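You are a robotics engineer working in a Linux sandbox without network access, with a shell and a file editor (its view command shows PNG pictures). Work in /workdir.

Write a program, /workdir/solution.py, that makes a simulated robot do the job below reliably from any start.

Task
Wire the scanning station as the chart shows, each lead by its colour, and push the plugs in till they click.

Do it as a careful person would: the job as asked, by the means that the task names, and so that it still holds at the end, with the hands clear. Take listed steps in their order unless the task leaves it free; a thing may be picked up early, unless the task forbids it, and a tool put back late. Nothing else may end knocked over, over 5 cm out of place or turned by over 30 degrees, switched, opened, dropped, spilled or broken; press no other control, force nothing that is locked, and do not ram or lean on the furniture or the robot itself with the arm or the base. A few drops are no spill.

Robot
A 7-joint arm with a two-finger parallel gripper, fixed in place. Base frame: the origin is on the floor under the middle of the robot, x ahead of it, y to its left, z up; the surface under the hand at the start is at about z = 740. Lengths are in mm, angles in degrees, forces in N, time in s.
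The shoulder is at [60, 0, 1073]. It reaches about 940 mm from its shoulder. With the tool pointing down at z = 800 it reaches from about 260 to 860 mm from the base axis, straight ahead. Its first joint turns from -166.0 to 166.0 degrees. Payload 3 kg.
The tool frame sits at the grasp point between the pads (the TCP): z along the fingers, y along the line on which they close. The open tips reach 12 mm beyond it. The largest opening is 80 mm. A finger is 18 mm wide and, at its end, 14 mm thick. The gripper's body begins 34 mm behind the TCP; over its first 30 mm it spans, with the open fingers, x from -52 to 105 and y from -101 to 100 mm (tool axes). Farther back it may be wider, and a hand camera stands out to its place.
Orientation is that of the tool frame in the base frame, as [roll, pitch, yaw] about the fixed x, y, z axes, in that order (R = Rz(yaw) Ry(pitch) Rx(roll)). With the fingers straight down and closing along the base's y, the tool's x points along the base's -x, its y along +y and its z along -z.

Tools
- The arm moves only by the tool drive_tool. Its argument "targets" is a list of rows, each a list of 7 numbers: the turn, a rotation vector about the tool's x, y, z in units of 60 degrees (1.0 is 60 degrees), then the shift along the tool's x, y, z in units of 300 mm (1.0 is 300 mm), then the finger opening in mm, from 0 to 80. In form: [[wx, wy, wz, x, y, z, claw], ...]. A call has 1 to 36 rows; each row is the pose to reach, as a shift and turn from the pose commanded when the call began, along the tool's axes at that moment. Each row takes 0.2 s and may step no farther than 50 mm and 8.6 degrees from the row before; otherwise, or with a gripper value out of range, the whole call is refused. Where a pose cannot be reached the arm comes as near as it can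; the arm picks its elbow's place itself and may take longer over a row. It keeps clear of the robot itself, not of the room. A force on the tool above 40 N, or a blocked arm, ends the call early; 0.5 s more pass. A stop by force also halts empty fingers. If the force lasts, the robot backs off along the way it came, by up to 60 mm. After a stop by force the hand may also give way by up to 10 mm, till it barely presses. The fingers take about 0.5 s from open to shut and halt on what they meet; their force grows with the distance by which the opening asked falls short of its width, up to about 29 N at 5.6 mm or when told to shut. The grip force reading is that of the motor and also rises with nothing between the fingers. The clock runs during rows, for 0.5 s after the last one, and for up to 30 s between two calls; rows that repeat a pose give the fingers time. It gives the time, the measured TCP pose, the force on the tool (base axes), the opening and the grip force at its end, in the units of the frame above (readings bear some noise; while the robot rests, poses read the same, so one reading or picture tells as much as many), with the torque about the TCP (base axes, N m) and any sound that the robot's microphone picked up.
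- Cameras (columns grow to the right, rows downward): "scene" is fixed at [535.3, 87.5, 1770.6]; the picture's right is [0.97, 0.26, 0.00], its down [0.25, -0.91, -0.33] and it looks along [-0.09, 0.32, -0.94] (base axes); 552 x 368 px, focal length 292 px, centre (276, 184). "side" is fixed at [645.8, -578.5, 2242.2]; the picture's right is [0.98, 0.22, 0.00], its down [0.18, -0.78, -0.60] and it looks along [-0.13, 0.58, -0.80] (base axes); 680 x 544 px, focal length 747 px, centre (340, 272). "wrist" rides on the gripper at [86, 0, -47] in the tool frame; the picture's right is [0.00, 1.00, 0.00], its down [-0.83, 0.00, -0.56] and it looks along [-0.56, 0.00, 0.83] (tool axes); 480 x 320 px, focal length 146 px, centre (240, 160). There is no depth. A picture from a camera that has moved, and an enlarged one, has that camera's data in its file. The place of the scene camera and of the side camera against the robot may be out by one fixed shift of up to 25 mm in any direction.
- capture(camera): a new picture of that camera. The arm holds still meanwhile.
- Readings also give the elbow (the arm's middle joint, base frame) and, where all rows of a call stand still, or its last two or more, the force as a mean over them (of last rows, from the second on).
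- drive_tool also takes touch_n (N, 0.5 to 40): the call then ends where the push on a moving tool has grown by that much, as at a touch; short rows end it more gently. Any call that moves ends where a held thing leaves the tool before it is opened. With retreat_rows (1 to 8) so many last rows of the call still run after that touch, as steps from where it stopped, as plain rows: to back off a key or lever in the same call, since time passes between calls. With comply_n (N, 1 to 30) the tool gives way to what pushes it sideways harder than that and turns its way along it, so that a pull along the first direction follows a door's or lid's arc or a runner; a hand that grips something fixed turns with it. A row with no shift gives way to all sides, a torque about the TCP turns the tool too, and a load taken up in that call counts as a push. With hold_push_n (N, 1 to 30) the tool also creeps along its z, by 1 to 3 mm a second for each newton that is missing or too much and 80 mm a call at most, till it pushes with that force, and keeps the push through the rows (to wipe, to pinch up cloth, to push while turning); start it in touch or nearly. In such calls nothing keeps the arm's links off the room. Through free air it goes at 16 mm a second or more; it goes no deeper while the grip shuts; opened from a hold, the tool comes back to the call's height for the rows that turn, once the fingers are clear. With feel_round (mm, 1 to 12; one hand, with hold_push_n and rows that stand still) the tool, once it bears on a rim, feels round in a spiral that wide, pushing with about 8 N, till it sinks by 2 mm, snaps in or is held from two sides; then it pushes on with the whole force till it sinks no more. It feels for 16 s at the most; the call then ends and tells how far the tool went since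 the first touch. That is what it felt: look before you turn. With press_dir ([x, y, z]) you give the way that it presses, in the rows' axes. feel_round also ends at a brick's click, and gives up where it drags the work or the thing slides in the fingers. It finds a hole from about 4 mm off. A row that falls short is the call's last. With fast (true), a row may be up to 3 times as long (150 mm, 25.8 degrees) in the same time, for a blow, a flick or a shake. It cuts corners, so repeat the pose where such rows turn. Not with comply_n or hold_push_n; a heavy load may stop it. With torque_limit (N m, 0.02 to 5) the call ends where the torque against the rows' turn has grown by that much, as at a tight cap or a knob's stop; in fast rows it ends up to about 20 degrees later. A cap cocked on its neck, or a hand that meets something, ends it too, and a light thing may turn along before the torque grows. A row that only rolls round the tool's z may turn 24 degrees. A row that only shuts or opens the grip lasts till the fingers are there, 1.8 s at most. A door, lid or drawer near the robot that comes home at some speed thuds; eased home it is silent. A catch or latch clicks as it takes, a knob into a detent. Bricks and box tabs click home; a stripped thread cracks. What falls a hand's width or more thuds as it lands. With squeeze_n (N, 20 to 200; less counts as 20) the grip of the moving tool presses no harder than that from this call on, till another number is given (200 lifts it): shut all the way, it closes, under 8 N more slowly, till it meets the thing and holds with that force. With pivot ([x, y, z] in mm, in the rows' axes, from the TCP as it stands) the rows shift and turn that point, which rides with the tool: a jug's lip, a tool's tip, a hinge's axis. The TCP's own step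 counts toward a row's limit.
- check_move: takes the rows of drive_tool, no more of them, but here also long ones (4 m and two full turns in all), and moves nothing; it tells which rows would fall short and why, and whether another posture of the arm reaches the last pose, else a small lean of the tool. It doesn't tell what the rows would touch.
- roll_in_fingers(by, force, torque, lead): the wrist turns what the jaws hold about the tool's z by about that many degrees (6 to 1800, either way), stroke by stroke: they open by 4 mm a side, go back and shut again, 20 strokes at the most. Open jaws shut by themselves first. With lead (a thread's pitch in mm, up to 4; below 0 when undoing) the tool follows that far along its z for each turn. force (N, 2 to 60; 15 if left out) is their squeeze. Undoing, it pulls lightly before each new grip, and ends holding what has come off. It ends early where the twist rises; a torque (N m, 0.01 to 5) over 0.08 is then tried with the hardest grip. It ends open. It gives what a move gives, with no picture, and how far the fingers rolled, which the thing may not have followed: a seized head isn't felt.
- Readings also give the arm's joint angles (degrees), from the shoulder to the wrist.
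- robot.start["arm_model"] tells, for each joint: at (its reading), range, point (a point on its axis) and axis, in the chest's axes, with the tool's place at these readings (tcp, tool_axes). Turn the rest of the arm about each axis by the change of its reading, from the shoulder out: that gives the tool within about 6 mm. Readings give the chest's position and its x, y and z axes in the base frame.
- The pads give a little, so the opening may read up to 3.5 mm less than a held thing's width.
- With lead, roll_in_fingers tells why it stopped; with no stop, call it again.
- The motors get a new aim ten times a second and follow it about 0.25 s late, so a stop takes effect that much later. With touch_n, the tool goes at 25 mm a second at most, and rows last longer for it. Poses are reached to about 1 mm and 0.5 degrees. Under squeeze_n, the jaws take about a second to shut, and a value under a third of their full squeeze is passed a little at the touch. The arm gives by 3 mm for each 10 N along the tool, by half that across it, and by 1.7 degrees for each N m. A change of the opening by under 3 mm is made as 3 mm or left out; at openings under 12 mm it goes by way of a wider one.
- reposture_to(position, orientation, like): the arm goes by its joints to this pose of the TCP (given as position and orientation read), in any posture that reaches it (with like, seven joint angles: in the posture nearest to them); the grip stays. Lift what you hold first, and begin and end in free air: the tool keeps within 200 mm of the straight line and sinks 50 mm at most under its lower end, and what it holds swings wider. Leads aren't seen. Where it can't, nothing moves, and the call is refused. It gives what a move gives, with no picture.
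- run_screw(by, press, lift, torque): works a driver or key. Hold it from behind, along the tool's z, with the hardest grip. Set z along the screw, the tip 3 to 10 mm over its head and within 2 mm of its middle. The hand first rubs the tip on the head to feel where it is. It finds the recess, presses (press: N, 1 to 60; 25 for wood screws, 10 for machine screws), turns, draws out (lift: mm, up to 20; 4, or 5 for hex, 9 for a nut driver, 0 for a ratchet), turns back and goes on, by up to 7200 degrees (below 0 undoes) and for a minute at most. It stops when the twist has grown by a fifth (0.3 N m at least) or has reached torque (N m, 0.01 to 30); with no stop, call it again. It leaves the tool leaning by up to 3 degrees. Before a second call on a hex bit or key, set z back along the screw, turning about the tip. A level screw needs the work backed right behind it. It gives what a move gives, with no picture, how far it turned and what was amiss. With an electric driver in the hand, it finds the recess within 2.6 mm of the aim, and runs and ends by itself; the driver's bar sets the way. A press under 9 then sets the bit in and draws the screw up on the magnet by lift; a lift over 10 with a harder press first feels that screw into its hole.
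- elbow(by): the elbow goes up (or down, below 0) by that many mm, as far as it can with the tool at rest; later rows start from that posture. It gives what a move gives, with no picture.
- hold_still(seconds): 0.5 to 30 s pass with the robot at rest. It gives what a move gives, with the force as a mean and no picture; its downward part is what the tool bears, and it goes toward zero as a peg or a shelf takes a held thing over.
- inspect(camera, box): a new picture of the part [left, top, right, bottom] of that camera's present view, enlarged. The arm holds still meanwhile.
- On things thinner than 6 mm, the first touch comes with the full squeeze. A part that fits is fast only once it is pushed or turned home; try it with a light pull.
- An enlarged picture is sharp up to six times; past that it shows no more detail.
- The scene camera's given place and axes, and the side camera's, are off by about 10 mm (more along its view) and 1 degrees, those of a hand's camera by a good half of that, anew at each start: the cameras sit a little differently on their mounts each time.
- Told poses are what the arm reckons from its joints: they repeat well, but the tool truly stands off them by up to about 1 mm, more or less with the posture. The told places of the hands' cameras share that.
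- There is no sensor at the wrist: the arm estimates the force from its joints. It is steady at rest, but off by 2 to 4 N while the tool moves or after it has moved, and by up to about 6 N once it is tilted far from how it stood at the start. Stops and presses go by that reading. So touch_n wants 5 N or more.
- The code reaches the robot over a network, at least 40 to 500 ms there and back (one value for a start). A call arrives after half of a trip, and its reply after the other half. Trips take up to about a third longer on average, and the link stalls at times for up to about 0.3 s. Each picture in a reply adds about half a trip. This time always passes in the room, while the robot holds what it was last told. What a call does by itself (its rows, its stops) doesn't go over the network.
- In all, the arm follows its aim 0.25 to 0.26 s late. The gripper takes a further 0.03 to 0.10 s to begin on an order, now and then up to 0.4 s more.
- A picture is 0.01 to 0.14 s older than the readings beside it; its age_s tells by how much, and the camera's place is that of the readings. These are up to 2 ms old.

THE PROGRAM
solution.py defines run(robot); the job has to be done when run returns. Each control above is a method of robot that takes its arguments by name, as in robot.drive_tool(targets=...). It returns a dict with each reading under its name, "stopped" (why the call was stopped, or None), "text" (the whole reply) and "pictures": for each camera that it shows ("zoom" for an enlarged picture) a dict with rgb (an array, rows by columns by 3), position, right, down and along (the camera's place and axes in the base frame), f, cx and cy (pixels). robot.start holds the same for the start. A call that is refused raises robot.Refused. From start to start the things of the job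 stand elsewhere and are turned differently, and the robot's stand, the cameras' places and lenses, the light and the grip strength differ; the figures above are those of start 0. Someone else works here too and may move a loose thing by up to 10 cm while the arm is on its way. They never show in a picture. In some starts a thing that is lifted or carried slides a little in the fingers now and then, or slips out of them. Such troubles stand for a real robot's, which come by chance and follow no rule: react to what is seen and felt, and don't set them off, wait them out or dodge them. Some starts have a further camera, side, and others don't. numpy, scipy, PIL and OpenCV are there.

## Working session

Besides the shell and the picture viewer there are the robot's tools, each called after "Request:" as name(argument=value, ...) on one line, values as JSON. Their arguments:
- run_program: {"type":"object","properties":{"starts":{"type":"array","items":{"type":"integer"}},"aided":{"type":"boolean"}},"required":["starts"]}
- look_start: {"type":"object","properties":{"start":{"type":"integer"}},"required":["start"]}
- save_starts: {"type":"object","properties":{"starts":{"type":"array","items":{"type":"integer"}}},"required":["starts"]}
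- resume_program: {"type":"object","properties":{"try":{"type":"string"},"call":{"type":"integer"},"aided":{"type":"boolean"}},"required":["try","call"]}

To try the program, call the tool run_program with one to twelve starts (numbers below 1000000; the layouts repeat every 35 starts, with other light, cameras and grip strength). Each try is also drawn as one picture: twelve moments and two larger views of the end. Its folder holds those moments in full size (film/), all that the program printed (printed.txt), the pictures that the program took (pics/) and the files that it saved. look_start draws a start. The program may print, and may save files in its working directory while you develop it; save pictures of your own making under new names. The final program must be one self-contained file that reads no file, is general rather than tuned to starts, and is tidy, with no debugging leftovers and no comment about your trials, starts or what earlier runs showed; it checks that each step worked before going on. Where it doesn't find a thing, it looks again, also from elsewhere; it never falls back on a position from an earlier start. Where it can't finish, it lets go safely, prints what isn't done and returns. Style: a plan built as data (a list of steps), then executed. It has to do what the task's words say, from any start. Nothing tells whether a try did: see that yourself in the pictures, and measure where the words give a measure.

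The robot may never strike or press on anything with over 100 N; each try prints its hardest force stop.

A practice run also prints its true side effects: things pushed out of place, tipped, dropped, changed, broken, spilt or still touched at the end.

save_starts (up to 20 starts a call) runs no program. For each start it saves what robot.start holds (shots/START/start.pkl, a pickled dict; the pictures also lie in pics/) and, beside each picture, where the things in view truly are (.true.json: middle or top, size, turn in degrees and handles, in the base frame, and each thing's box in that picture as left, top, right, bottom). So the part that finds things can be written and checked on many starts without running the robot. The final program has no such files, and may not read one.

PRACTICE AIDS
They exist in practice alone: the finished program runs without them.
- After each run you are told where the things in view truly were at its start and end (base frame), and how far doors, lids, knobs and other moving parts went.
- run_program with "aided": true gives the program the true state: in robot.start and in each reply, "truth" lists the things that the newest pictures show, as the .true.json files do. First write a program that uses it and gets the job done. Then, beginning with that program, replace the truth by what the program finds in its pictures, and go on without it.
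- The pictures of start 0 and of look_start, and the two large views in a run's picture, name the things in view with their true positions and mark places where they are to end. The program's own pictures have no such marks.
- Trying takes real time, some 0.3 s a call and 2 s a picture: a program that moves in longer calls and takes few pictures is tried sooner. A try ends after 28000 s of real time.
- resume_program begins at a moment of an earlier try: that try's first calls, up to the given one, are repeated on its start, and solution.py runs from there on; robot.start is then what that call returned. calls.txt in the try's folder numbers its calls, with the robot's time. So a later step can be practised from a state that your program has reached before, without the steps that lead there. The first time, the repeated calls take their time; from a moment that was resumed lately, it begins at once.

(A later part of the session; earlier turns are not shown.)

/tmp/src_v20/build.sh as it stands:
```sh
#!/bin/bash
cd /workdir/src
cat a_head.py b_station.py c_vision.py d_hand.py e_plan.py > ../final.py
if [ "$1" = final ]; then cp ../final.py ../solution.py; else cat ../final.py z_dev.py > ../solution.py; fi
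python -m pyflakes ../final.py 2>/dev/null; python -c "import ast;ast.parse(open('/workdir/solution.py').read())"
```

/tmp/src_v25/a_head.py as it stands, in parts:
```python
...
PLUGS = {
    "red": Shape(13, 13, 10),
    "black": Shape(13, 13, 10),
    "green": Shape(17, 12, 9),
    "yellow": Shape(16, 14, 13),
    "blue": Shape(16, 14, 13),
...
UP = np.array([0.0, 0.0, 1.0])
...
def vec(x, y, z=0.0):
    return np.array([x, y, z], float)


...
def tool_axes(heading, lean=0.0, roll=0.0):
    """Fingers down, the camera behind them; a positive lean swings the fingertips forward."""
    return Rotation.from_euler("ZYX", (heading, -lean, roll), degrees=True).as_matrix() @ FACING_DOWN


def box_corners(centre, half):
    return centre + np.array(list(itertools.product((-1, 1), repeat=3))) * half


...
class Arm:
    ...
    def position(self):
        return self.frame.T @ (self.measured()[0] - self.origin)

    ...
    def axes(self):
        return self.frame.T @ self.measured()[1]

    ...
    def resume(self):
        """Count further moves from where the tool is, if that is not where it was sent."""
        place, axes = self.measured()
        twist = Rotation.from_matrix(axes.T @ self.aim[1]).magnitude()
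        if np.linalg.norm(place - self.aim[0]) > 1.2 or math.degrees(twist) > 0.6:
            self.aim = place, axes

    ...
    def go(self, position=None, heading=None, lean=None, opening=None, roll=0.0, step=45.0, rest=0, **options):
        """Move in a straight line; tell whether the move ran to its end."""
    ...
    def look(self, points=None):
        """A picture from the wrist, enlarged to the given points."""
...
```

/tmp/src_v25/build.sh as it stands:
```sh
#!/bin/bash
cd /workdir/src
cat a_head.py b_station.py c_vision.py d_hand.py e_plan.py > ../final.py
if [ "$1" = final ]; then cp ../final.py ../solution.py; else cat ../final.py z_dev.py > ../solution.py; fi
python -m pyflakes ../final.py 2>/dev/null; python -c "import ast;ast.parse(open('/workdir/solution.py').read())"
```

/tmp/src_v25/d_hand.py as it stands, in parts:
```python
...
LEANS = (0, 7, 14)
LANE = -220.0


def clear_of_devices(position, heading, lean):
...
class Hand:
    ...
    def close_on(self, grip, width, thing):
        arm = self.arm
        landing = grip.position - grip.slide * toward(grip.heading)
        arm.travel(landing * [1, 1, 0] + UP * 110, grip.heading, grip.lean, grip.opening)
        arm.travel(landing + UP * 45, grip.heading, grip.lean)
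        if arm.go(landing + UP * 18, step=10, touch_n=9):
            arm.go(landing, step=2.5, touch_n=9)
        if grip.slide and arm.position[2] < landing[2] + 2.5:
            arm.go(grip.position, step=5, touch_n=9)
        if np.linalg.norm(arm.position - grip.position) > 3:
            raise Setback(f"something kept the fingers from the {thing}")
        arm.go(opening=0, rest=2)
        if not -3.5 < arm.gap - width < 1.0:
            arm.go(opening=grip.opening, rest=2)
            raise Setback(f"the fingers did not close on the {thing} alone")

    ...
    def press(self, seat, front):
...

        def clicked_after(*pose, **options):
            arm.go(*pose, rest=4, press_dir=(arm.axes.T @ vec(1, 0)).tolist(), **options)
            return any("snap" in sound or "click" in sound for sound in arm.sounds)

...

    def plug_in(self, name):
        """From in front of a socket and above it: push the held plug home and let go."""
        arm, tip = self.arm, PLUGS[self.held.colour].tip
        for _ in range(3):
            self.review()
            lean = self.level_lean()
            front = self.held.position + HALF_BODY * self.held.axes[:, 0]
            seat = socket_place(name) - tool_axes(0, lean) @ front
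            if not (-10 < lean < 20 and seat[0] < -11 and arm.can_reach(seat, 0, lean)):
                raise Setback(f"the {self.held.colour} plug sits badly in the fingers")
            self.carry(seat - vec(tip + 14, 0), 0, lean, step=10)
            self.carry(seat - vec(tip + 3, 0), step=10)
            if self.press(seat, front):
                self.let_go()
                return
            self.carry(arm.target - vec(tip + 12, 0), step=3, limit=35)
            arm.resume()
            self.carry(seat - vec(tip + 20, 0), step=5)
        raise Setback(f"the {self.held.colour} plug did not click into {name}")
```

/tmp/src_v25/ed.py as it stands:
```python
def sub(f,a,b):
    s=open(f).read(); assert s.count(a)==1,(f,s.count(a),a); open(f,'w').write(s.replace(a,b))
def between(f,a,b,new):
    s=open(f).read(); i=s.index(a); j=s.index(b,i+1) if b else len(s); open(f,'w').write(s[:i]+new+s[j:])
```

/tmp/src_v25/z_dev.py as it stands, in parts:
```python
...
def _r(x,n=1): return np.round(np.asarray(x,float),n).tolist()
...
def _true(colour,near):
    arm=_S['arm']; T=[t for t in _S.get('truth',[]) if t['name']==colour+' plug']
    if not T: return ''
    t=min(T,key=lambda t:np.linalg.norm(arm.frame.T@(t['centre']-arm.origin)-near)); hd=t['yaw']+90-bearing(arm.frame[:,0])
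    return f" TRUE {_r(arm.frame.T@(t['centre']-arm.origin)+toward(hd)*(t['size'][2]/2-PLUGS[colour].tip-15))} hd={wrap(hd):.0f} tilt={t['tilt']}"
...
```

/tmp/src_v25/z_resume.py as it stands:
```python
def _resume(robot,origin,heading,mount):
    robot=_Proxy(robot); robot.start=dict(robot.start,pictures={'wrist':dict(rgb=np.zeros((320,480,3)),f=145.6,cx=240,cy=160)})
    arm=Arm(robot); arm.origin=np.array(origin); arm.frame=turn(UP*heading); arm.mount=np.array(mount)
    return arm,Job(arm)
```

```bash
cd /workdir; cat src/c_vision.py; cat src/z_dev.py; cat lg.sh; cat src/ed.py src/mk.sh src/z_resume.py src/x4.py
```

```text
# ---------------------------------------------------------------- seeing the leads

Plug = namedtuple("Plug", "colour position axes on_side")      # x of the axes points to the tip
Crossing = namedtuple("Crossing", "distance point on_top")


def width_of(plug):
    return PLUGS[plug.colour][1 if plug.on_side else 0]


def height_of(plug):
    return PLUGS[plug.colour][0 if plug.on_side else 1]


def white_balance(view):
    grey = np.median(view.rgb.reshape(-1, 3), 0) + 1
    return grey.mean() / grey


def paint(view, white):
    """Add two maps for each colour to a view: where it shows (0 to 1), and how strongly."""
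    rgb = cv2.GaussianBlur(view.rgb, (0, 0), 0.7) * white
    warm, sunny = rgb[..., 0] - rgb[..., 1], (rgb[..., 0] + rgb[..., 1] - 2 * rgb[..., 2]) / 3 ** 0.5
    hue = np.degrees(np.arctan2(sunny, warm))
    view.coloured = np.clip(np.hypot(warm, sunny) / (np.minimum(rgb.sum(2), 400) + 30) * 9 - 0.7, 0, 1)
    view.masks, view.strengths = {}, {}
    for colour, (low, usual, high) in HUES.items():
        within = np.clip(np.minimum(wrap(hue - low), wrap(high - hue)) / 8, 0, 1)
        view.masks[colour] = view.coloured * within
        view.strengths[colour] = np.hypot(warm, sunny) * np.cos(np.radians(hue - usual))
    light = rgb.mean(2)
    cell = 5 * view.f / max(view.eye[2], 100)
    small = cv2.resize(light, None, fx=1 / cell, fy=1 / cell, interpolation=cv2.INTER_AREA)
    bench = cv2.resize(ndimage.percentile_filter(small, 60, 11), light.shape[::-1])
    plain = np.clip(1 - 3 * cv2.dilate(view.coloured, np.ones((3, 3))), 0, 1)
    shade = (light + 5) / (bench + 5)
    dark = np.clip((0.78 - shade) / 0.12, 0, 1) * plain
    disc = cv2.getStructuringElement(cv2.MORPH_ELLIPSE, (2 * round(1.6 * cell) + 1,) * 2)
    glossy = cv2.morphologyEx(dark, cv2.MORPH_CLOSE, disc) * np.clip((1.05 - shade) / 0.15, 0, 1)
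    view.masks["black"] = np.maximum(dark, glossy * plain)
    view.strengths["black"] = -np.log(rgb.max(2) + 10)
    return view


def plug_pattern(shape):
    """Weights on a millimetre grid that answer to a plug seen from above."""
    along, across = np.meshgrid(np.arange(-28, 29), abs(np.arange(-16, 17)))
    narrow, wide = min(shape[:2]) / 2, max(shape[:2]) / 2
    body, boot = abs(along) < HALF_BODY, (along < -HALF_BODY - 1) & (along >= -27)
    zones = [(1.0, body & (across < narrow)),
             (-0.6, body & (across > wide + 2.5) & (across < wide + 7)),
             (-0.35, (along > HALF_BODY + 1) & (along < 26) & (across < narrow)),
             (0.3, boot & (across < 3)),
             (-0.2, boot & (across > 5) & (across < 10))]
    return sum(weight * zone / zone.sum() for weight, zone in zones).astype(np.float32)


def grid(centre, heading, half_length, half_width):
    along, across = np.meshgrid(np.arange(-half_length, half_length + 1), np.arange(-half_width, half_width + 1))
    return centre + along[..., None] * toward(heading) + across[..., None] * toward(heading + 90)


def spot_plugs(view, colour, centre, half_length, half_width):
    """Loose plugs of a colour in a part of the bench: a list of (score, plug)."""
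    shape = PLUGS[colour]
    own = view.masks[colour]
    hidden = np.max([mask for other, mask in view.masks.items() if other != colour], 0)
    layers = np.dstack([own, hidden])
    pattern = plug_pattern(shape)
    area = grid(centre * [1, 1, 0] + UP * 8, 0, half_length, half_width)
    thick = cv2.GaussianBlur(view.sample(own, area, 0.0), (0, 0), 4.5)
    peaks = (thick > 0.47) & (thick == cv2.dilate(thick, np.ones((13, 13))))
    found = []
    for peak in area[peaks]:
        best = (0.0,)
        for heading in range(0, 360, 6):
            patch = grid(peak, heading, 40, 22)
            seen, covered = cv2.split(view.sample(layers, patch, 0.0))
            excused = cv2.matchTemplate(covered * (1 - seen), pattern.clip(0), cv2.TM_CCORR)
            score = cv2.matchTemplate(seen, pattern, cv2.TM_CCORR) + 0.5 * np.minimum(excused, 0.4)
            row, column = np.unravel_index(score.argmax(), score.shape)
            if score.max() > best[0]:
                middle = patch[row + 16, column + 28] * [1, 1, 0] + UP * shape.height / 2
                best = (float(score.max()), Plug(colour, middle, turn(UP * heading), False))
        found.append(best)
    return [entry for entry in found if entry[0] > 0.75]


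def outline(plug, eye):
    """Points on a plug's outline and their outward normals, in the plug's own axes."""
    eye = plug.axes.T @ (eye - plug.position)
    core = vec(HALF_BODY, width_of(plug) / 2, height_of(plug) / 2) - EDGE_RADIUS
    points, normals = [], []
    for axis, first, second in itertools.product(range(3), (-1, 1), (-1, 1)):
        middle = np.insert([first, second], axis, 0) * core
        if np.sum((np.sign(middle) * eye > core + EDGE_RADIUS)) != 1:
            continue
        for offset in np.linspace(-1, 1, int(core[axis] * 1.4) + 1) * (core[axis] - 0.4):
            point = middle + offset * np.eye(3)[axis]
            normal = np.cross(np.eye(3)[axis], point - eye)
            normal *= np.sign(normal @ middle) / np.linalg.norm(normal)
            points.append(point + EDGE_RADIUS * normal)
            normals.append(normal)
    on_body = len(points)
    for share, side in itertools.product(np.linspace(0.15, 0.85, 6), (-1, 1)):
        point = vec(-HALF_BODY - BOOT_LENGTH * share, 0)
        normal = side * np.cross([1, 0, 0], point - eye)
        normal /= np.linalg.norm(normal)
        points.append(point + normal * np.interp(share, (0, 1), BOOT_RADII))
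        normals.append(normal)
    points, normals = np.array(points), np.array(normals)

    rays = points + 0.8 * normals - eye
    rays /= np.linalg.norm(rays, axis=1, keepdims=True)
    walls = (np.array([-1, 1])[:, None, None] * (core + 0.7 * EDGE_RADIUS) - eye) / (rays + 1e-9)
    hits_body = walls.min(0).max(1) < walls.max(0).min(1)
    tail = np.array([vec(-HALF_BODY - back, 0) for back in range(1, 22, 2)]) - eye
    hits_tail = np.linalg.norm(np.cross(tail, rays[:, None]), axis=2).min(1) < BOOT_RADII[0] + 0.3
    free = ~np.r_[hits_tail[:on_body], hits_body[on_body:]]
    return points[free], normals[free], eye


def find_edges(view, plug, search, step=0.1):
    """For each point of the outline: how far outside it the picture has an edge, and how clear a one."""
    points, normals, eye = outline(plug, view.eye)
    offsets = np.arange(-search - 0.8, search + 0.81, step)
    tangents = np.cross(normals, points - eye)
    tangents /= np.linalg.norm(tangents, axis=1, keepdims=True)
    black = plug.colour == "black"
    layers = np.dstack([view.strengths[plug.colour], view.coloured if black else view.masks[plug.colour]])
    lines = points[:, None] + normals[:, None] * offsets[:, None]
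    profile = np.mean([view.sample(layers, plug.position + (lines + shift * tangents[:, None]) @ plug.axes.T)
                       for shift in (-0.5, 0, 0.5)], 0)
    strength, mask = np.moveaxis(np.nan_to_num(profile), 2, 0)
    blur = max(0.8 * np.linalg.norm(eye) / view.f, 0.12) / step
    fall = -2.5 * blur * ndimage.gaussian_filter1d(strength, blur, axis=1, order=1, mode="nearest")[:, 7:-7]
    inner, outer, offsets = mask[:, :-14], mask[:, 14:], offsets[7:-7]
    if black:
        clarity = np.maximum(fall, -0.4 * fall) * (1 - inner) / 0.3
    else:
        clarity = fall / (strength[:, :-14].clip(0) + 8) * np.clip(inner - outer, 0, 1) / 0.45
    clarity[np.isnan(profile).any((1, 2))] = 0
    best = (clarity * (1 - 0.4 * (offsets / search) ** 2)).argmax(1)
    slopes = np.hstack([normals, np.radians(np.cross(points, normals))])
    return slopes, offsets[best], np.clip(clarity[np.arange(len(best)), best], 0, 1)


def fit_plug(views, guess, doubt, searches=(4, 3, 2, 1.2, 0.8)):
    """Lay a plug's outline on its edges in the views: (share of the outline that fits, plug).

    doubt: how far the guess may be out, as shifts along and turns about the plug's axes.
    """
    change, plug, stiffness = np.zeros(6), guess, np.array(doubt, float) ** -2
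    for search in searches:
        slopes, offsets, clarity = map(np.concatenate, zip(*(find_edges(v, plug, search) for v in views)))
        update = np.zeros(6)
        for tolerance in (search / 2, search / 3, 0.3, 0.25):
            weights = 6 * clarity / (1 + ((offsets - slopes @ update) / tolerance) ** 2) ** 2
            update = np.linalg.solve(slopes.T @ (slopes * weights[:, None]) + np.diag(stiffness),
                                     slopes.T @ (weights * offsets) - stiffness * change)
        change += update
        plug = guess._replace(position=guess.position + guess.axes @ change[:3],
                              axes=guess.axes @ turn(change[3:]))
    return float(np.mean(clarity * (abs(offsets - slopes @ update) < 0.5))), plug


def measure_plug(views, guess):
    """The best fit among the ways in which a plug may lie where it was spotted."""
    shape = PLUGS[guess.colour]
    sight = guess.position - views[0].eye
    fits = []
    for on_side, rise in itertools.product({False, shape.width != shape.height}, (0, 6, 14)):
        level = (shape.width if on_side else shape.height) / 2 + rise
        start = guess._replace(position=guess.position + sight * (level - guess.position[2]) / sight[2],
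                               on_side=on_side)
        quality, plug = fit_plug(views, start, (5, 5, 2 + rise / 4, 2 + rise, 2 + rise, 8))
        fits.append((quality - 0.03 * on_side - 0.004 * rise, plug))
    return max(fits, key=lambda fit: fit[0])


def obstacles_round(views, plug):
    """Points near a plug at which all views show the same colour, the plug itself left out."""
    floor = grid(plug.position * [1, 1, 0], 0, 50, 50)[::2, ::2]
    points = np.concatenate([floor + UP * z for z in (2, 5, 8, 11, 14, 18, 22, 27, 33, 40)])
    half = vec(HALF_BODY, width_of(plug) / 2, height_of(plug) / 2)
    body = np.r_[box_corners(np.zeros(3), half + 1.2), box_corners(vec(-HALF_BODY - BOOT_LENGTH, 0), 4)]
    filled = np.zeros(points.shape[:2])
    for colour in HUES:
        seen = []
        for view in views:
            mask = view.masks[colour].copy()
            if colour == plug.colour:
                corners = view.project(plug.position + body @ plug.axes.T)
                cv2.fillConvexPoly(mask, cv2.convexHull(np.round(corners).astype(np.int32)), 0)
            seen.append(view.sample(mask, points, 0.0))
        filled = np.maximum(filled, np.min(seen, 0))
    return points[filled > 0.7]


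def neighbours_of(view, plug):
    """Points near a plug that other plugs take up: wherever a lead shows far wider than a cord."""
    area = grid(plug.position * [1, 1, 0] + UP * 9, 0, 55, 55)
    along, across, _ = np.moveaxis(abs((area - plug.position) @ plug.axes), 2, 0)
    apart = (along > HALF_BODY + 2) | (across > width_of(plug) / 2 + 2)
    disc = cv2.getStructuringElement(cv2.MORPH_ELLIPSE, (11, 11))
    return area[np.any([ndimage.binary_opening((view.sample(mask, area, 0.0) > 0.5) & apart, disc)
                        for mask in view.masks.values()], 0)]


class Survey:
    """The bench from above: where each lead shows, and where its loose plugs lie."""

    CENTRE, HALF_LENGTH, HALF_WIDTH = vec(-226, 0), 220, 600

    def __init__(self, views, found=()):
        self.views, self.found, self.traced = views, dict(found), {}
        self.floor = grid(self.CENTRE + UP * 3, 0, self.HALF_LENGTH, self.HALF_WIDTH)
        nearest = np.argmin([abs(self.floor[..., 1] - view.eye[1]) for view in views], 0)
        self.leads, self.strengths = {}, {}
        for colour in PLUGS:
            self.leads[colour] = np.choose(nearest, [v.sample(v.masks[colour], self.floor, 0.0) for v in views])
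            self.strengths[colour] = np.choose(nearest, [v.sample(v.strengths[colour], self.floor, 0.0) for v in views])

    def at(self, layer, points):
        cells = (points - self.floor[0, 0])[..., 1::-1]
        return ndimage.map_coordinates(layer, np.moveaxis(cells, -1, 0), order=1)

    def others(self, colour):
        return np.max([mask for other, mask in self.leads.items() if other != colour], 0)

    def plugs(self, colour):
        """What looks like a loose plug of this colour, the clearest first."""
        if colour not in self.found:
            rated = []
            for view in self.views:
                for score, plug in spot_plugs(view, colour, vec(-136, view.eye[1]), 162, 235):
                    quality, _ = fit_plug([view], plug, (3, 3, 1, 1, 1, 8), (3, 2, 1.2))
                    x, y, _ = plug.position
                    on_bench = BENCH_EDGE < x and abs(y) < self.HALF_WIDTH and (x < -18 or beside_devices(y, 15))
                    if score + quality > 1.25 and on_bench:
                        rated.append((score + quality - abs(y - view.eye[1]) / 2000, plug))
            self.found[colour] = []
            for _, plug in sorted(rated, key=lambda entry: -entry[0]):
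                if all(np.linalg.norm(plug.position - other.position) > 14 for other in self.found[colour]):
                    self.found[colour].append(plug)
        return self.found[colour]

    def cord(self, plug, length=300):
        """Follow the cord behind a plug: points on it, 3 mm apart."""
        trail = np.maximum(cv2.GaussianBlur(self.leads[plug.colour], (0, 0), 2),
                           0.5 * cv2.GaussianBlur(self.others(plug.colour), (0, 0), 3))
        bends = np.array(list(itertools.product(range(-18, 19, 3), range(-6, 7, 3))))
        turns = bends[:, :1] + bends[:, 1:] * np.arange(7)
        heading = bearing(-plug.axes[:, 0])
        points = [plug.position * [1, 1, 0] + (HALF_BODY + BOOT_LENGTH) * toward(heading)]
        while 3 * len(points) < length:
            angles = np.radians(heading + turns)
            arcs = points[-1] + 3 * np.cumsum(np.dstack([np.cos(angles), np.sin(angles), 0 * angles]), 1)
            scores = self.at(trail, arcs).mean(1) - abs(bends) @ [0.003, 0.006]
            if scores.max() < 0.12:
                break
            points.append(arcs[scores.argmax(), 0])
            heading += bends[scores.argmax(), 0]
        return np.array(points)

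    def course(self, plug):
        """A plug and the cord behind it as points, 1 mm apart."""
        ahead = toward(bearing(plug.axes[:, 0]))
        body = plug.position * [1, 1, 0] + np.arange(HALF_BODY, -HALF_BODY - BOOT_LENGTH, -3)[:, None] * ahead
        return ndimage.zoom(np.r_[body, self.cord(plug)], (3, 1), order=1)

    def lead(self, colour):
        """Points along a whole loose lead, from one plug to the other."""
        if colour not in self.traced:
            halves = [self.course(plug)[::way] for plug, way in zip(self.plugs(colour), (1, -1))]
            self.traced[colour] = np.concatenate(halves)
        return self.traced[colour]

    def encloses(self, colour, point):
        return cv2.pointPolygonTest(self.lead(colour)[:, :2].astype(np.float32), point[:2].tolist(), False) > 0

    def prominence(self, colour, course):
        """How strongly a lead's own colour shows along it; 1 is usual."""
        strength = ndimage.minimum_filter1d(self.at(self.strengths[colour], course), 5)
        usual = np.median(strength)
        return 1 + strength - usual if colour == "black" else strength / max(usual, 1)

    def crossings(self, plug, other):
        """Where the cord behind a plug crosses another lead, the nearest place first."""
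        own, theirs = self.course(plug), self.lead(other)
        gaps = np.linalg.norm(own[:, None] - theirs, axis=2)
        nearest, gaps = gaps.argmin(1), gaps.min(1)
        on_top = self.prominence(plug.colour, own) > self.prominence(other, theirs)[nearest]
        return [Crossing(k, own[k], on_top[k])
                for k in np.flatnonzero((gaps < 1.5) & (gaps == ndimage.minimum_filter1d(gaps, 21)))]

    def uppermost(self, colour, other):
        """The colours that are on top where two leads cross: none, one, or both if they are hooked together."""
        if not (self.plugs(colour) and self.plugs(other)):
            return set()
        return {colour if crossing.on_top else other
                for plug in self.plugs(colour)[:2] for crossing in self.crossings(plug, other)}

    def clearing(self, wish, colour, neighbours, usable):
        """The usable place nearest to a wish where a plug can lie free of other leads and plugs."""
        taken = self.others(colour) > 0.4
        for plug in neighbours:
            taken |= np.linalg.norm(self.floor - plug.position, axis=2) < 25
        room = ndimage.distance_transform_edt(cv2.dilate(taken.astype(np.uint8), np.ones((1, 41))) == 0)
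        cost = np.linalg.norm(self.floor - wish, axis=2) + 10 * np.maximum(28 - room, 0)
        places, cost = self.floor[::5, ::5].reshape(-1, 3) * [1, 1, 0], cost[::5, ::5].ravel()
        for place in places[cost.argsort()]:
            if -240 < place[0] < -85 and usable(place):
                return place
        raise Setback(f"there is no free place for the {colour} plug")




# ---- development logging (not part of the final file)
import pickle as _pk, functools as _ft
_LOG=open('dev.log','w'); _S={'n':0,'arm':None,'k':0}
def _log(*a): print(f"[{_S['n']}|{_S['arm'].reply['clock']:.0f}]",*a,file=_LOG,flush=True)
def _r(x,n=1): return np.round(np.asarray(x,float),n).tolist()
def _pl(p): return f"{p.colour} {_r(p.position)} hd={bearing(p.axes[:,0]):.0f} pitch={math.degrees(math.asin(p.axes[2,0])):.1f} roll={math.degrees(math.asin(p.axes[2,1])):.1f} side={int(p.on_side)}"
def _wrap(owner,name,after=None,before=None):
    f=owner[name] if isinstance(owner,dict) else getattr(owner,name)
    def g(*a,**k):
        if before: before(*a,**k)
        r=f(*a,**k)
        if after: after(r,*a,**k)
        return r
    if isinstance(owner,dict): owner[name]=g
    else: setattr(owner,name,g)
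class _Proxy:
    def __init__(s,r): s._r=r; s.start=r.start; s.Refused=r.Refused
    def __getattr__(s,n):
        def call(**k):
            r=getattr(s._r,n)(**k); _S['n']+=1
            if r.get('truth') and r.get('pictures') and n!='drive_tool': _S['truth']=r['truth']
            if n=='drive_tool' and (r['stopped'] and 'feel_round' not in k): _log('  stop:',r['stopped'][:90],_r(r['wrist_force']),r['finger_gap'],_r(_S['arm'].frame.T@(r['position']-_S['arm'].origin)))
            if r.get('heard') and r['heard']!='snap': _log('  heard',r['heard'])
            if 'feel_round' in k: _log('  feel:',(r['stopped'] or '')[18:60],r.get('heard'),_r(_S['arm'].frame.T@r.get('the tool went since the first touch',[0,0,0])))
            return r
        return call
def _true(colour,near):
    arm=_S['arm']; T=[t for t in _S.get('truth',[]) if t['name']==colour+' plug']
    if not T: return ''
    t=min(T,key=lambda t:np.linalg.norm(arm.frame.T@(t['centre']-arm.origin)-near)); hd=t['yaw']+90-bearing(arm.frame[:,0])
    return f" TRUE {_r(arm.frame.T@(t['centre']-arm.origin)+toward(hd)*(t['size'][2]/2-PLUGS[colour].tip-15))} hd={wrap(hd):.0f} tilt={t['tilt']}"
def _ortho(r,self,*a):
    V=r.views; k=np.argmin([abs(r.floor[...,1]-v.eye[1]) for v in V],0)
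    im=np.choose(k[...,None],[v.sample(v.rgb,r.floor+UP*4,0.) for v in V]).transpose(1,0,2)[::-1,::-1][:(330 if len(V)>1 else 400)]
    cv2.imwrite(f"sv{_S['n']:04d}.jpg",im[...,::-1].astype(np.uint8))
def _dump(tag,*objs): _pk.dump(objs,open(f"{tag}{_S['n']:04d}.dat",'wb'))
def _raw(views): return [(v.picture,v.eye,v.axes) for v in views]
_wrap(Arm,'__init__',after=lambda r,s,*a:_S.update(arm=s))
_wrap(globals(),'find_row',after=lambda r,v:_log('row',round(r[0],2),None if r[1] is None else _r(r[1],0),r[2]))
_wrap(globals(),'fit_station',after=lambda r,arm,*a:_log('station',r,_r(arm.origin),round(bearing(arm.frame[:,0]),2),_r(arm.mount,2)))
_wrap(Hand,'survey',after=_ortho)
_wrap(Job,'unhook',before=lambda s,p,c:_log('UNHOOK',*c))
_wrap(Hand,'close_survey',after=lambda r,s,sv,c:(_ortho(r,s),_log('pair',*c,[[(int(x.distance),int(x.on_top)) for x in r.crossings(p,b)] for a,b in (c,c[::-1]) for p in r.plugs(a)[:2]])))
_wrap(Job,'carry_out',before=lambda s,st:_log('==',*st))
_wrap(Hand,'lay_down',before=lambda s,w,*a:_log('move',s.held.colour,'->',_r(w[:2],0)))
_wrap(Hand,'tug',before=lambda s,c,g,w:_log('TUG',c,_r(g.position,0),round(g.heading),'->',_r(w[:2],0)))
_wrap(Hand,'tip_over',before=lambda s,w,k:_log('TIP',_r(w[:2],0),k))
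_wrap(Setback,'__init__',before=lambda s,*a:_log('SETBACK',*a,'gap',_S['arm'].gap))
_wrap(globals(),'measure_plug',after=lambda r,V,g:(_log(f'seen q={r[0]:.2f}',_pl(r[1]),_true(g.colour,r[1].position)),r[0]<.7 and _dump('ex',_raw(V),tuple(g))))
_wrap(globals(),'choose_grip',after=lambda g,arm,p,*a,**k:_log('grip',g and f"skew={wrap(g.heading-bearing(p.plug.axes[:,0])):.0f} lean={g.lean} open={g.opening:.0f} slide={g.slide} z={g.position[2]:.1f}"))
_wrap(Hand,'take',after=lambda r,s,*a:_log('took',_r(s.held.position),round(s.level_lean(),1)))
_wrap(globals(),'fit_plug',after=lambda r,V,g,*a:_S.update(fit=_S.get('fit',[])[-3:]+[(r,V,g)]))
def _rev(r,s):
    F=_S['fit'][-2:]; _dump('held',_raw(F[0][1]),tuple(F[0][2]),s.white,_S.get('truth'),s.arm.frame,s.arm.origin,s.arm.position,s.arm.axes)
    _log('review q',[round(f[0][0],2) for f in F],'held',_r(s.held.position),round(s.level_lean(),1),'at',_r(s.arm.position+s.arm.axes@s.held.position),_true(s.held.colour,s.arm.position))
_wrap(Hand,'review',after=_rev)
_wrap(Arm,'go',after=lambda r,s,*a,**k:k.get('opening')==0 and _log('  closed',s.gap,s.reply['grasp_force']))
_wrap(Hand,'press',after=lambda r,s,seat,tip:_log('press',r,round(s.arm.lean-s.level_lean(),1),_r(s.arm.position-seat),s.arm.gap))
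def _seat(r,s,name,c):
    (q,p),V,g=_S['fit'][-1]; _log('seated',name,r,f'q={q:.2f}',_r(p.position-g.position),_true(c,g.position))
    if q<.6: _dump('seat',_raw(V),tuple(g),s.hand.white)
_wrap(Job,'seated',after=_seat)
_run=run
def run(robot): _run(_Proxy(robot))
#!/bin/bash
# condensed log: only what is out of the ordinary
for d in "$@"; do echo "#### $d"; python3 - "$d" <<'P'
import sys,re
L=open(f'/workdir/runs/{sys.argv[1]}/dev.log').read().splitlines(); step=''; shown=False
def out(l):
    global shown
    if not shown and step: print(step); shown=True
    print('  ',l[:170])
for i,l in enumerate(L):
    b=l.split('] ',1)[1]
    if b.startswith('=='): step=l; shown=False
    elif b.startswith('row'): (float(b.split()[1])<.75) and out(l)
    elif b.startswith('station'): (int(b.split()[1])<26) and out(l)
    elif b.startswith('seen'):
        q=float(re.search(r'q=(\S+)',b)[1]); p=float(re.search(r'pitch=(\S+)',b)[1]); r=float(re.search(r'roll=(\S+)',b)[1])
        if q<.75 or abs(p)>5 or abs(r)>8 or 'side=1' in b: out(l)
    elif b.startswith('grip'):
        if 'slide=0' not in b or 'None' in b: out(l)
    elif b.startswith('review'):
        q=max(eval(re.search(r'q (\[.*?\])',b)[1])); h=eval(re.search(r'held (\[.*?\])',b)[1]); le=float(b.split('] ')[2].split()[0])
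        if q<.55 or h[2]>13 or le<-6: out(l)
    elif b.startswith('press'): ('False' in b) and out(l)
    elif b.startswith('  feel'): ('snap' not in b) and out(l)
    elif b.startswith('seated'): ('False' in b or float(re.search(r'q=(\S+)',b)[1])<.66) and out(l)
    elif b.startswith('took') or b.startswith('  closed'): pass
    elif b.startswith('move'): (b.split()[1] not in step) and out(l)
    else: out(l)
print('  end',L[-1][:12])
P
done
def sub(f,a,b):
    s=open(f).read(); assert s.count(a)==1,(f,s.count(a),a); open(f,'w').write(s.replace(a,b))
def between(f,a,b,new):
    s=open(f).read(); i=s.index(a); j=s.index(b,i+1) if b else len(s); open(f,'w').write(s[:i]+new+s[j:])
mk () 
{ 
    ./build.sh;
    cat z_resume.py >> ../solution.py;
    grep station /workdir/runs/$1/dev.log | tail -1 | sed -E 's/.*station [0-9]+ (\[.*\]) (\S+) (\[.*\])/ST=(\1,\2,\3)/' >> ../solution.py;
    cat $2 >> ../solution.py
}


def _resume(robot,origin,heading,mount):
    robot=_Proxy(robot); robot.start=dict(robot.start,pictures={'wrist':dict(rgb=np.zeros((320,480,3)),f=145.6,cx=240,cy=160)})
    arm=Arm(robot); arm.origin=np.array(origin); arm.frame=turn(UP*heading); arm.mount=np.array(mount)
    return arm,Job(arm)

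def run(robot):
    arm,job=_resume(robot,*ST); arm.opening=0
    def tr(tag):
        F=arm.reply['wrist_force']; arm.look(); 
        T=[t for t in _S['truth'] if t['name']=='black plug']
        print(tag,'tcp',_r(arm.position,2),'F',_r(arm.frame.T@F),'T',_r(arm.frame.T@arm.reply['wrist_torque'],2),_true('black',arm.position),arm.sounds,(arm.reply['stopped'] or '')[:80])
    tr('start')
    pd=lambda:(arm.axes.T @ vec(1, 0)).tolist()
    arm.go(rest=6, hold_push_n=25, press_dir=pd()); tr('hold25')
    arm.go(rest=6, hold_push_n=30, press_dir=pd()); tr('hold30')
    lean=arm.lean; front=vec(-19,0,10); piv=arm.target+tool_axes(0,lean)@front
    for d in (3,6,-3,-6,0):
        arm.go(piv-tool_axes(0,lean+d)@front,lean=lean+d,step=1,rest=3, hold_push_n=30, press_dir=pd()); tr(f'lean{d}')
```

View /workdir/start0/pics/000_side.png

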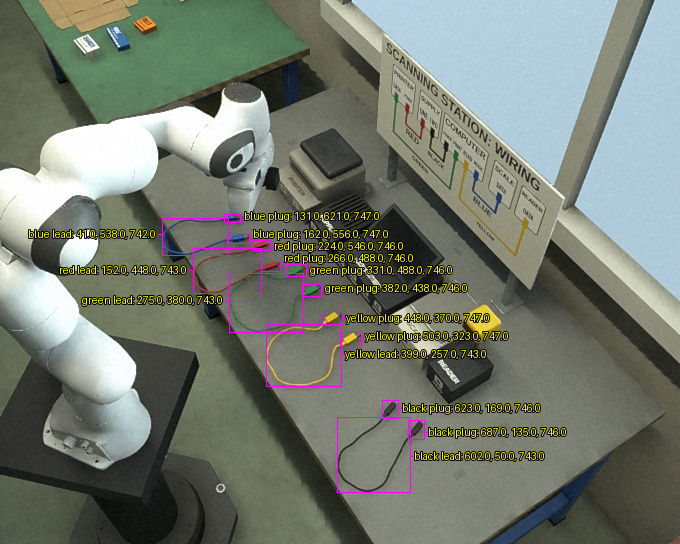

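```bash
cd /workdir; ls runs | tail -30; for d in runs/025*; do echo $d; grep -n "stop:\|heard\|feel: [^i]" $d/dev.log | head -8; done
```

```text
020_start85
020_start87
020_start91
020_start92
020_start95
020_start98
021_start106
021_start114
021_start117
021_start120
021_start125
021_start127
021_start130
021_start135
021_start137
022_start79
023_start79
024_start79
025_start106
025_start109
025_start114
025_start117
025_start120
025_start124
025_start125
025_start126
025_start127
025_start130
025_start135
025_start137
runs/025_start106
runs/025_start109
runs/025_start114
runs/025_start117
21:[88|143]   stop: stopped in row 1: the force on the tool passed its limit at 40 N (the readings are from af [0.1, 0.9, 4.4] 17.8 [-145.1, -168.6, 15.3]
22:[88|143]   heard thud
runs/025_start120
runs/025_start124
52:[199|352]   stop: stopped in row 5: the force on the tool changed by as much as was asked; the commanded pos [-1.0, -0.5, 2.7] 15.4 [-151.3, -61.0, 14.5]
runs/025_start125
runs/025_start126
runs/025_start127
runs/025_start130
runs/025_start135
20:[70|108]   stop: stopped in row 5: the force on the tool changed by as much as was asked; the commanded pos [-0.3, -2.0, 1.9] 15.1 [-140.6, 455.2, 19.1]
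runs/025_start137
107:[402|814]   feel:  None [3.3, 0.3, -0.3]
109:[405|836]   stop: stopped in row 2: the force on the tool changed by as much as was asked; the commanded pos [-4.2, -6.3, 5.5] 25.3 [-7.3, 52.9, 66.8]
```

```bash
cd /workdir; sed -n 14,26p runs/025_start117/dev.log; sed -n 84,90p runs/025_start117/calls.txt | cut -c1-260; echo; sed -n 100,112p runs/025_start137/dev.log; sed -n 398,407p runs/025_start137/calls.txt | cut -c1-260; sed -n 14,22p runs/025_start135/dev.log; grep -h "feel:" runs/025*/dev.log | cut -d']' -f2- | cut -c1-62 | sort | uniq -c | sort -rn | head
```

```text
[61|101] took [-2.3, 0.0, 6.9] 0.4
[63|104] move blue -> [-141.0, 425.0]
[75|125] == black -1 395
[77|130] pair black yellow [[(238, 1), (310, 1)], [(134, 0), (164, 1), (236, 1)], [], [(34, 1), (65, 0), (131, 0)]]
[77|130] UNHOOK black yellow
[83|136] seen q=0.83 yellow [-143.2, -167.1, 7.5] hd=6 pitch=0.5 roll=-0.1 side=0  TRUE [-143.9, -167.7, 6.1] hd=5 tilt=90
[83|136] grip skew=0 lean=0 open=30 slide=0 z=14.5
[88|143]   stop: stopped in row 1: the force on the tool passed its limit at 40 N (the readings are from af [0.1, 0.9, 4.4] 17.8 [-145.1, -168.6, 15.3]
[88|143]   heard thud
[88|144]   closed 17.8 0.0
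[89|145] SETBACK the fingers did not close on the yellow plug alone gap 29.5
[99|161] pair black yellow [[(244, 1), (307, 1)], [(174, 1), (237, 1)], [(100, 0), (164, 0)], []]
[105|167] seen q=0.84 black [-58.4, -258.8, 6.1] hd=-9 pitch=-0.9 roll=2.3 side=0  TRUE [-58.9, -259.7, 5.1] hd=-10 tilt=90
84 137.8 s drive_tool
85 138.8 s drive_tool
86 140.6 s drive_tool
87 142.8 s drive_tool
88 143.8 s drive_tool
89 145.0 s drive_tool
90 146.1 s drive_tool

[374|760] press True -1.1 [1.2, -0.8, -0.2] 12.2
[376|764] == black computer POWER 1 None
[389|784] seen q=0.85 black [-217.9, -60.7, 6.7] hd=-79 pitch=-0.6 roll=2.2 side=0  TRUE [-216.9, -61.1, 6.1] hd=-79 tilt=90
[389|784] grip skew=0 lean=0 open=27 slide=0 z=14.5
[394|795]   closed 12.2 32.0
[394|795] took [-1.7, -0.0, 7.7] 0.4
[399|810] review q [0.79, 0.8] held [-2.4, 0.0, 7.9] 0.3 at [-59.8, 51.2, 76.9]  TRUE [-59.7, 50.8, 77.1] hd=-0 tilt=90
[402|814]   feel:  None [3.3, 0.3, -0.3]
[403|834] press True -0.7 [2.1, -0.4, -0.4] 12.2
[405|836]   stop: stopped in row 2: the force on the tool changed by as much as was asked; the commanded pos [-4.2, -6.3, 5.5] 25.3 [-7.3, 52.9, 66.8]
[408|841] seated printer DATA True q=0.89 [-0.1, -0.7, -0.1]  TRUE [-13.0, 332.9, 42.1] hd=1 tilt=90
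[410|843] seated printer POWER True q=0.89 [0.0, -0.1, 0.1]  TRUE [-13.6, 267.8, 42.1] hd=-0 tilt=89
[412|844] seated supply ONE True q=0.89 [-0.4, 0.3, 0.1]  TRUE [-13.6, 180.1, 42.1] hd=-0 tilt=90
398 810.4 s drive_tool
399 810.6 s inspect
400 813.2 s drive_tool
401 814.4 s drive_tool
402 832.3 s drive_tool
403 834.3 s drive_tool
404 836.2 s drive_tool
405 837.8 s drive_tool
406 838.9 s drive_tool
407 841.1 s drive_tool
[54|84] == blue 1 356.3770988241272
[60|90] seen q=0.97 blue [-85.3, 361.6, 7.4] hd=19 pitch=0.3 roll=0.5 side=0  TRUE [-83.6, 361.0, 7.2] hd=19 tilt=90
[60|90] grip skew=0 lean=0 open=30 slide=0 z=14.5
[65|98]   closed 15.1 42.5
[65|98] took [-1.2, 0.0, 7.7] -0.3
[67|102] move blue -> [-141.0, 455.0]
[70|108]   stop: stopped in row 5: the force on the tool changed by as much as was asked; the commanded pos [-0.3, -2.0, 1.9] 15.1 [-140.6, 455.2, 19.1]
[85|130] seen q=0.98 blue [-62.9, 297.3, 7.7] hd=-5 pitch=0.4 roll=0.9 side=0  TRUE [-61.8, 296.8, 7.2] hd=-5 tilt=90
[85|130] grip skew=0 lean=0 open=30 slide=0 z=14.5
     12    feel: it sank and bears again, or is held from t snap [7.6,
     10    feel: it sank and bears again, or is held from t snap [9.3,
      6    feel: it sank and bears again, or is held from t snap [9.8,
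      6    feel: it sank and bears again, or is held from t snap [9.5,
      6    feel: it sank and bears again, or is held from t snap [9.2,
      6    feel: it sank and bears again, or is held from t snap [6.9,
      5    feel: it sank and bears again, or is held from t snap [9.1,
      5    feel: it sank and bears again, or is held from t snap [7.8,
      5    feel: it sank and bears again, or is held from t snap [7.5,
      5    feel: it sank and bears again, or is held from t snap [7.1,
```

```bash
cd /workdir/src; cat > x5.py <<'E'

def run(robot):
    arm,job=_resume(robot,*ST); arm.opening=30
    def tr(tag):
        F=arm.reply['wrist_force']
        print(tag,arm.reply['clock'],'tcp',_r(arm.position,2),'F',_r(arm.frame.T@F),arm.gap,arm.reply['grasp_force'],arm.sounds,(arm.reply['stopped'] or '')[:80])
    tr('start')
    arm.look(box_corners(arm.position,vec(30,30,15)))
    arm.go(opening=0,rest=2,squeeze_n=60); tr('closed')
    arm.look(box_corners(arm.position,vec(30,30,15)))
    arm.go(arm.target+UP*40,step=10); tr('lifted')
    arm.look(box_corners(arm.position,vec(30,30,15)))
E
. mk.sh; mk 025_start117 x5.py
```

```text
(no output)
```

Request:
resume_program(try="025_start117", call=87, aided=true)

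```text
start 117: the program ran to its end; ended at 146 s after 5 calls; force stops 0; side effects: st yellow lead b is still touched; picture: runs/026_start117/film.png
truly, at the start (base frame, mm): red lead middle [365.0, 398.0, 744.0]; red plug middle [403.0, 512.0, 746.0], turned -36.0 degrees; red plug middle [462.0, 470.0, 746.0], turned -36.0 degrees; black lead middle [619.0, 167.0, 745.0]; black plug middle [682.0, 276.0, 746.0], turned -56.0 degrees; black plug middle [722.0, 217.0, 746.0], turned -56.0 degrees; green lead middle [399.0, 296.0, 743.0]; green plug middle [469.0, 396.0, 747.0], turned -53.0 degrees; green plug middle [513.0, 338.0, 746.0], turned -53.0 degrees; yellow lead middle [496.0, 155.0, 742.0]; yellow plug middle [544.0, 269.0, 747.0], turned -40.0 degrees; yellow plug middle [599.0, 223.0, 747.0], turned -40.0 degrees; blue lead middle [124.0, 486.0, 741.0]; blue plug middle [209.0, 573.0, 747.0], turned -62.0 degrees; blue plug middle [244.0, 510.0, 747.0], turned -62.0 degrees
truly, at the end (base frame, mm): red lead middle [365.0, 398.0, 744.0]; red plug middle [403.0, 512.0, 746.0], turned -36.0 degrees; red plug middle [462.0, 470.0, 746.0], turned -36.0 degrees; black lead middle [619.0, 166.0, 761.0]; black plug middle [680.0, 272.0, 750.0], turned -59.0 degrees; black plug middle [723.0, 216.0, 747.0], turned -56.0 degrees; green lead middle [399.0, 296.0, 743.0]; green plug middle [469.0, 396.0, 747.0], turned -53.0 degrees; green plug middle [513.0, 338.0, 746.0], turned -53.0 degrees; yellow lead middle [500.0, 159.0, 751.0]; yellow plug middle [544.0, 269.0, 747.0], turned -40.0 degrees; yellow plug middle [606.0, 230.0, 789.0], turned -39.0 degrees; blue lead middle [87.0, 578.0, 743.0]; blue plug middle [134.0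, 695.0, 747.0], turned -35.0 degrees; blue plug middle [184.0, 645.0, 747.0], turned -41.0 degrees
start 142.8 tcp [-145.22, -167.87, 14.4] F [-0.4, 1.1, 1.4] 30.0 0.1 [] 
closed 144.3 tcp [-144.87, -167.8, 14.9] F [0.2, 2.3, 3.3] 15.1 40.5 [] 
lifted 146.0 tcp [-145.29, -168.37, 54.1] F [1.0, 0.8, 1.0] 15.1 39.9 []
```

```bash
cd /workdir/src; cat > x6.py <<'E'

def run(robot):
    arm,job=_resume(robot,*ST); arm.opening=0
    def tr(tag):
        F=arm.reply['wrist_force']
        print(tag,arm.reply['clock'],'tcp',_r(arm.position,2),'F',_r(arm.frame.T@F),arm.gap,arm.reply['grasp_force'],arm.sounds,(arm.reply['stopped'] or '')[:80])
    tr('start')
    arm.go(rest=6, hold_push_n=4, press_dir=(arm.axes.T @ vec(1, 0)).tolist()); tr('relaxed')
    arm.go(opening=arm.gap+13,rest=2); tr('opened')
    arm.resume()
    arm.go(arm.target + UP * 30, step=10, touch_n=11); tr('up')
    arm.go(arm.target + UP * 60, step=30); tr('up')
    arm.look(); print(_true('black',arm.position))
E
. mk.sh; mk 025_start137 x6.py
```

```text
(no output)
```

Request:
resume_program(try="025_start137", call=403, aided=true)

```text
start 137: the program ran to its end; ended at 842 s after 5 calls; force stops 0; side effects: none; picture: runs/027_start137/film.png
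truly, at the start (base frame, mm): red lead middle [294.0, 369.0, 740.0]; red plug middle [336.0, 482.0, 746.0], turned -38.0 degrees; red plug middle [393.0, 438.0, 746.0], turned -38.0 degrees; black lead middle [672.0, 195.0, 745.0]; black plug middle [733.0, 297.0, 746.0], turned -44.0 degrees; black plug middle [771.0, 257.0, 746.0], turned -42.0 degrees; green lead middle [392.0, 338.0, 743.0]; green plug middle [475.0, 450.0, 746.0], turned -52.0 degrees; green plug middle [519.0, 393.0, 746.0], turned -52.0 degrees; yellow lead middle [572.0, 221.0, 743.0]; yellow plug middle [572.0, 344.0, 747.0], turned -17.0 degrees; yellow plug middle [641.0, 323.0, 747.0], turned -16.0 degrees; blue lead middle [169.0, 633.0, 743.0]; blue plug middle [274.0, 695.0, 747.0], turned -77.0 degrees; blue plug middle [290.0, 625.0, 747.0], turned -77.0 degrees
truly, at the end (base frame, mm): red lead middle [330.0, 583.0, 760.0]; red plug middle [381.0, 692.0, 782.0], turned -45.0 degrees; red plug middle [443.0, 630.0, 782.0], turned -45.0 degrees; black lead middle [421.0, 493.0, 760.0]; black plug middle [481.0, 592.0, 782.0], turned -45.0 degrees; black plug middle [534.0, 539.0, 782.0], turned -45.0 degrees; green lead middle [373.0, 542.0, 760.0]; green plug middle [335.0, 738.0, 782.0], turned -44.0 degrees; green plug middle [571.0, 502.0, 782.0], turned -46.0 degrees; yellow lead middle [638.0, 289.0, 756.0]; yellow plug middle [609.0, 466.0, 782.0], turned -45.0 degrees; yellow plug middle [812.0, 263.0, 782.0], turned -45.0 degrees; blue lead middle [613.0, 302.0, 760.0]; blue plug middle [646.0, 429.0, 782.0], turned -45.0 degrees; blue plug middle [725.0, 350.0, 782.0], turned -45.0 degrees
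start 834.3 tcp [-15.23, 51.63, 49.8] F [-28.9, -2.2, -0.3] 12.2 31.7 [] 
relaxed 836.4 tcp [-15.3, 51.56, 49.7] F [-3.9, -2.0, -8.0] 12.2 31.8 [] 
opened 838.4 tcp [-15.3, 51.56, 49.7] F [-0.8, 0.0, -0.2] 25.0 0.1 [] 
up 840.3 tcp [-14.45, 53.12, 84.9] F [-0.4, 0.7, -0.3] 25.0 0.1 [] 
up 841.8 tcp [-15.51, 52.76, 145.1] F [-0.6, 0.4, 0.7] 25.0 0.1 [] 
 TRUE [-13.7, 51.4, 42.1] hd=-0 tilt=90
```

```bash
cd /workdir/src; cat > /tmp/e.py <<'E'
import sys; sys.path.insert(0,'/workdir/src')
from ed import *
f='d_hand.py'
sub(f,"        arm.go(opening=0, rest=2)\n","        arm.go(opening=0, rest=2, squeeze_n=GRIP_FORCE)\n")
sub(f,"LANE = -220.0\n","LANE = -220.0\nGRIP_FORCE = 60\n")
between(f,"        def clicked_after","    def plug_in",'''        def push(force, *pose, **options):
            arm.go(*pose, rest=4, hold_push_n=force, press_dir=(arm.axes.T @ vec(1, 0)).tolist(), **options)
            return any("snap" in sound or "click" in sound for sound in arm.sounds)

        arm.sounds.clear()
        clicked = push(25, feel_round=5)
        entered = arm.position[0] > seat[0] - PLUGS[self.held.colour].tip + 2.5 and arm.gap > 6
        if entered and not clicked:
            arm.resume()
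            lean, pivot = arm.lean, arm.target + arm.axes @ front
            clicked = any(push(28, pivot - tool_axes(0, lean + rock) @ front, 0, lean + rock, step=1)
                          for rock in (0, 3, 7, 0, -3, -7, 0))
        if clicked and not arm.reply["stopped"]:
            push(4)         # ease off, or the hand springs forward as it opens
        return clicked

''')
E
python /tmp/e.py; ./build.sh; cd ..; ls shots | head -50 | tr '\n' ' '; ls shots/3 shots/3/pics; ls runs/025_start109 | head -30; ls runs/025_start109/film; ls runs/025_start109/pics | head -8
```

```text
0 1 10 11 12 13 14 15 16 17 18 19 2 20 21 22 23 24 25 26 27 28 29 3 30 31 32 33 34 4 5 6 7 8 9 shots/3:
pics
start.pkl

shots/3/pics:
000_scene.json
000_scene.png
000_scene.true.json
000_side.json
000_side.png
000_side.true.json
000_wrist.json
000_wrist.png
000_wrist.true.json
calls.txt
dev.log
film
film.png
held0140.dat
held0167.dat
held0273.dat
held0301.dat
held0328.dat
held0356.dat
held0386.dat
held0414.dat
held0445.dat
held0473.dat
pics
printed.txt
solution.py
sv0025.jpg
sv0050.jpg
sv0075.jpg
sv0100.jpg
sv0125.jpg
sv0152.jpg
sv0179.jpg
sv0181.jpg
sv0206.jpg
sv0208.jpg
sv0233.jpg
sv0258.jpg
sv0285.jpg
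00_0s.png
01_46s.png
02_72s.png
03_115s.png
04_164s.png
05_210s.png
06_292s.png
07_363s.png
08_508s.png
09_707s.png
10_800s.png
11_902s.png
000_scene.json
000_scene.png
000_side.json
000_side.png
000_wrist.json
000_wrist.png
003_wrist.json
003_wrist.png
```

```bash
cd /workdir; python - <<'E'
from PIL import Image, ImageDraw
import os
L=[3,4,5,6,9,11,22,23,27]
M=Image.new('RGB',(3*560,3*400))
for i,l in enumerate(L):
    p=f'shots/{l}/pics/000_side.png'
    if not os.path.exists(p): p=f'shots/{l}/pics/000_scene.png'
    im=Image.open(p).convert('RGB'); im.thumbnail((560,400)); ImageDraw.Draw(im).text((4,4),f'{l} {p[-9:]}',fill='yellow')
    M.paste(im,(i%3*560,i//3*400))
M.save('v/s.png')
E
```

```text
(no output)
```

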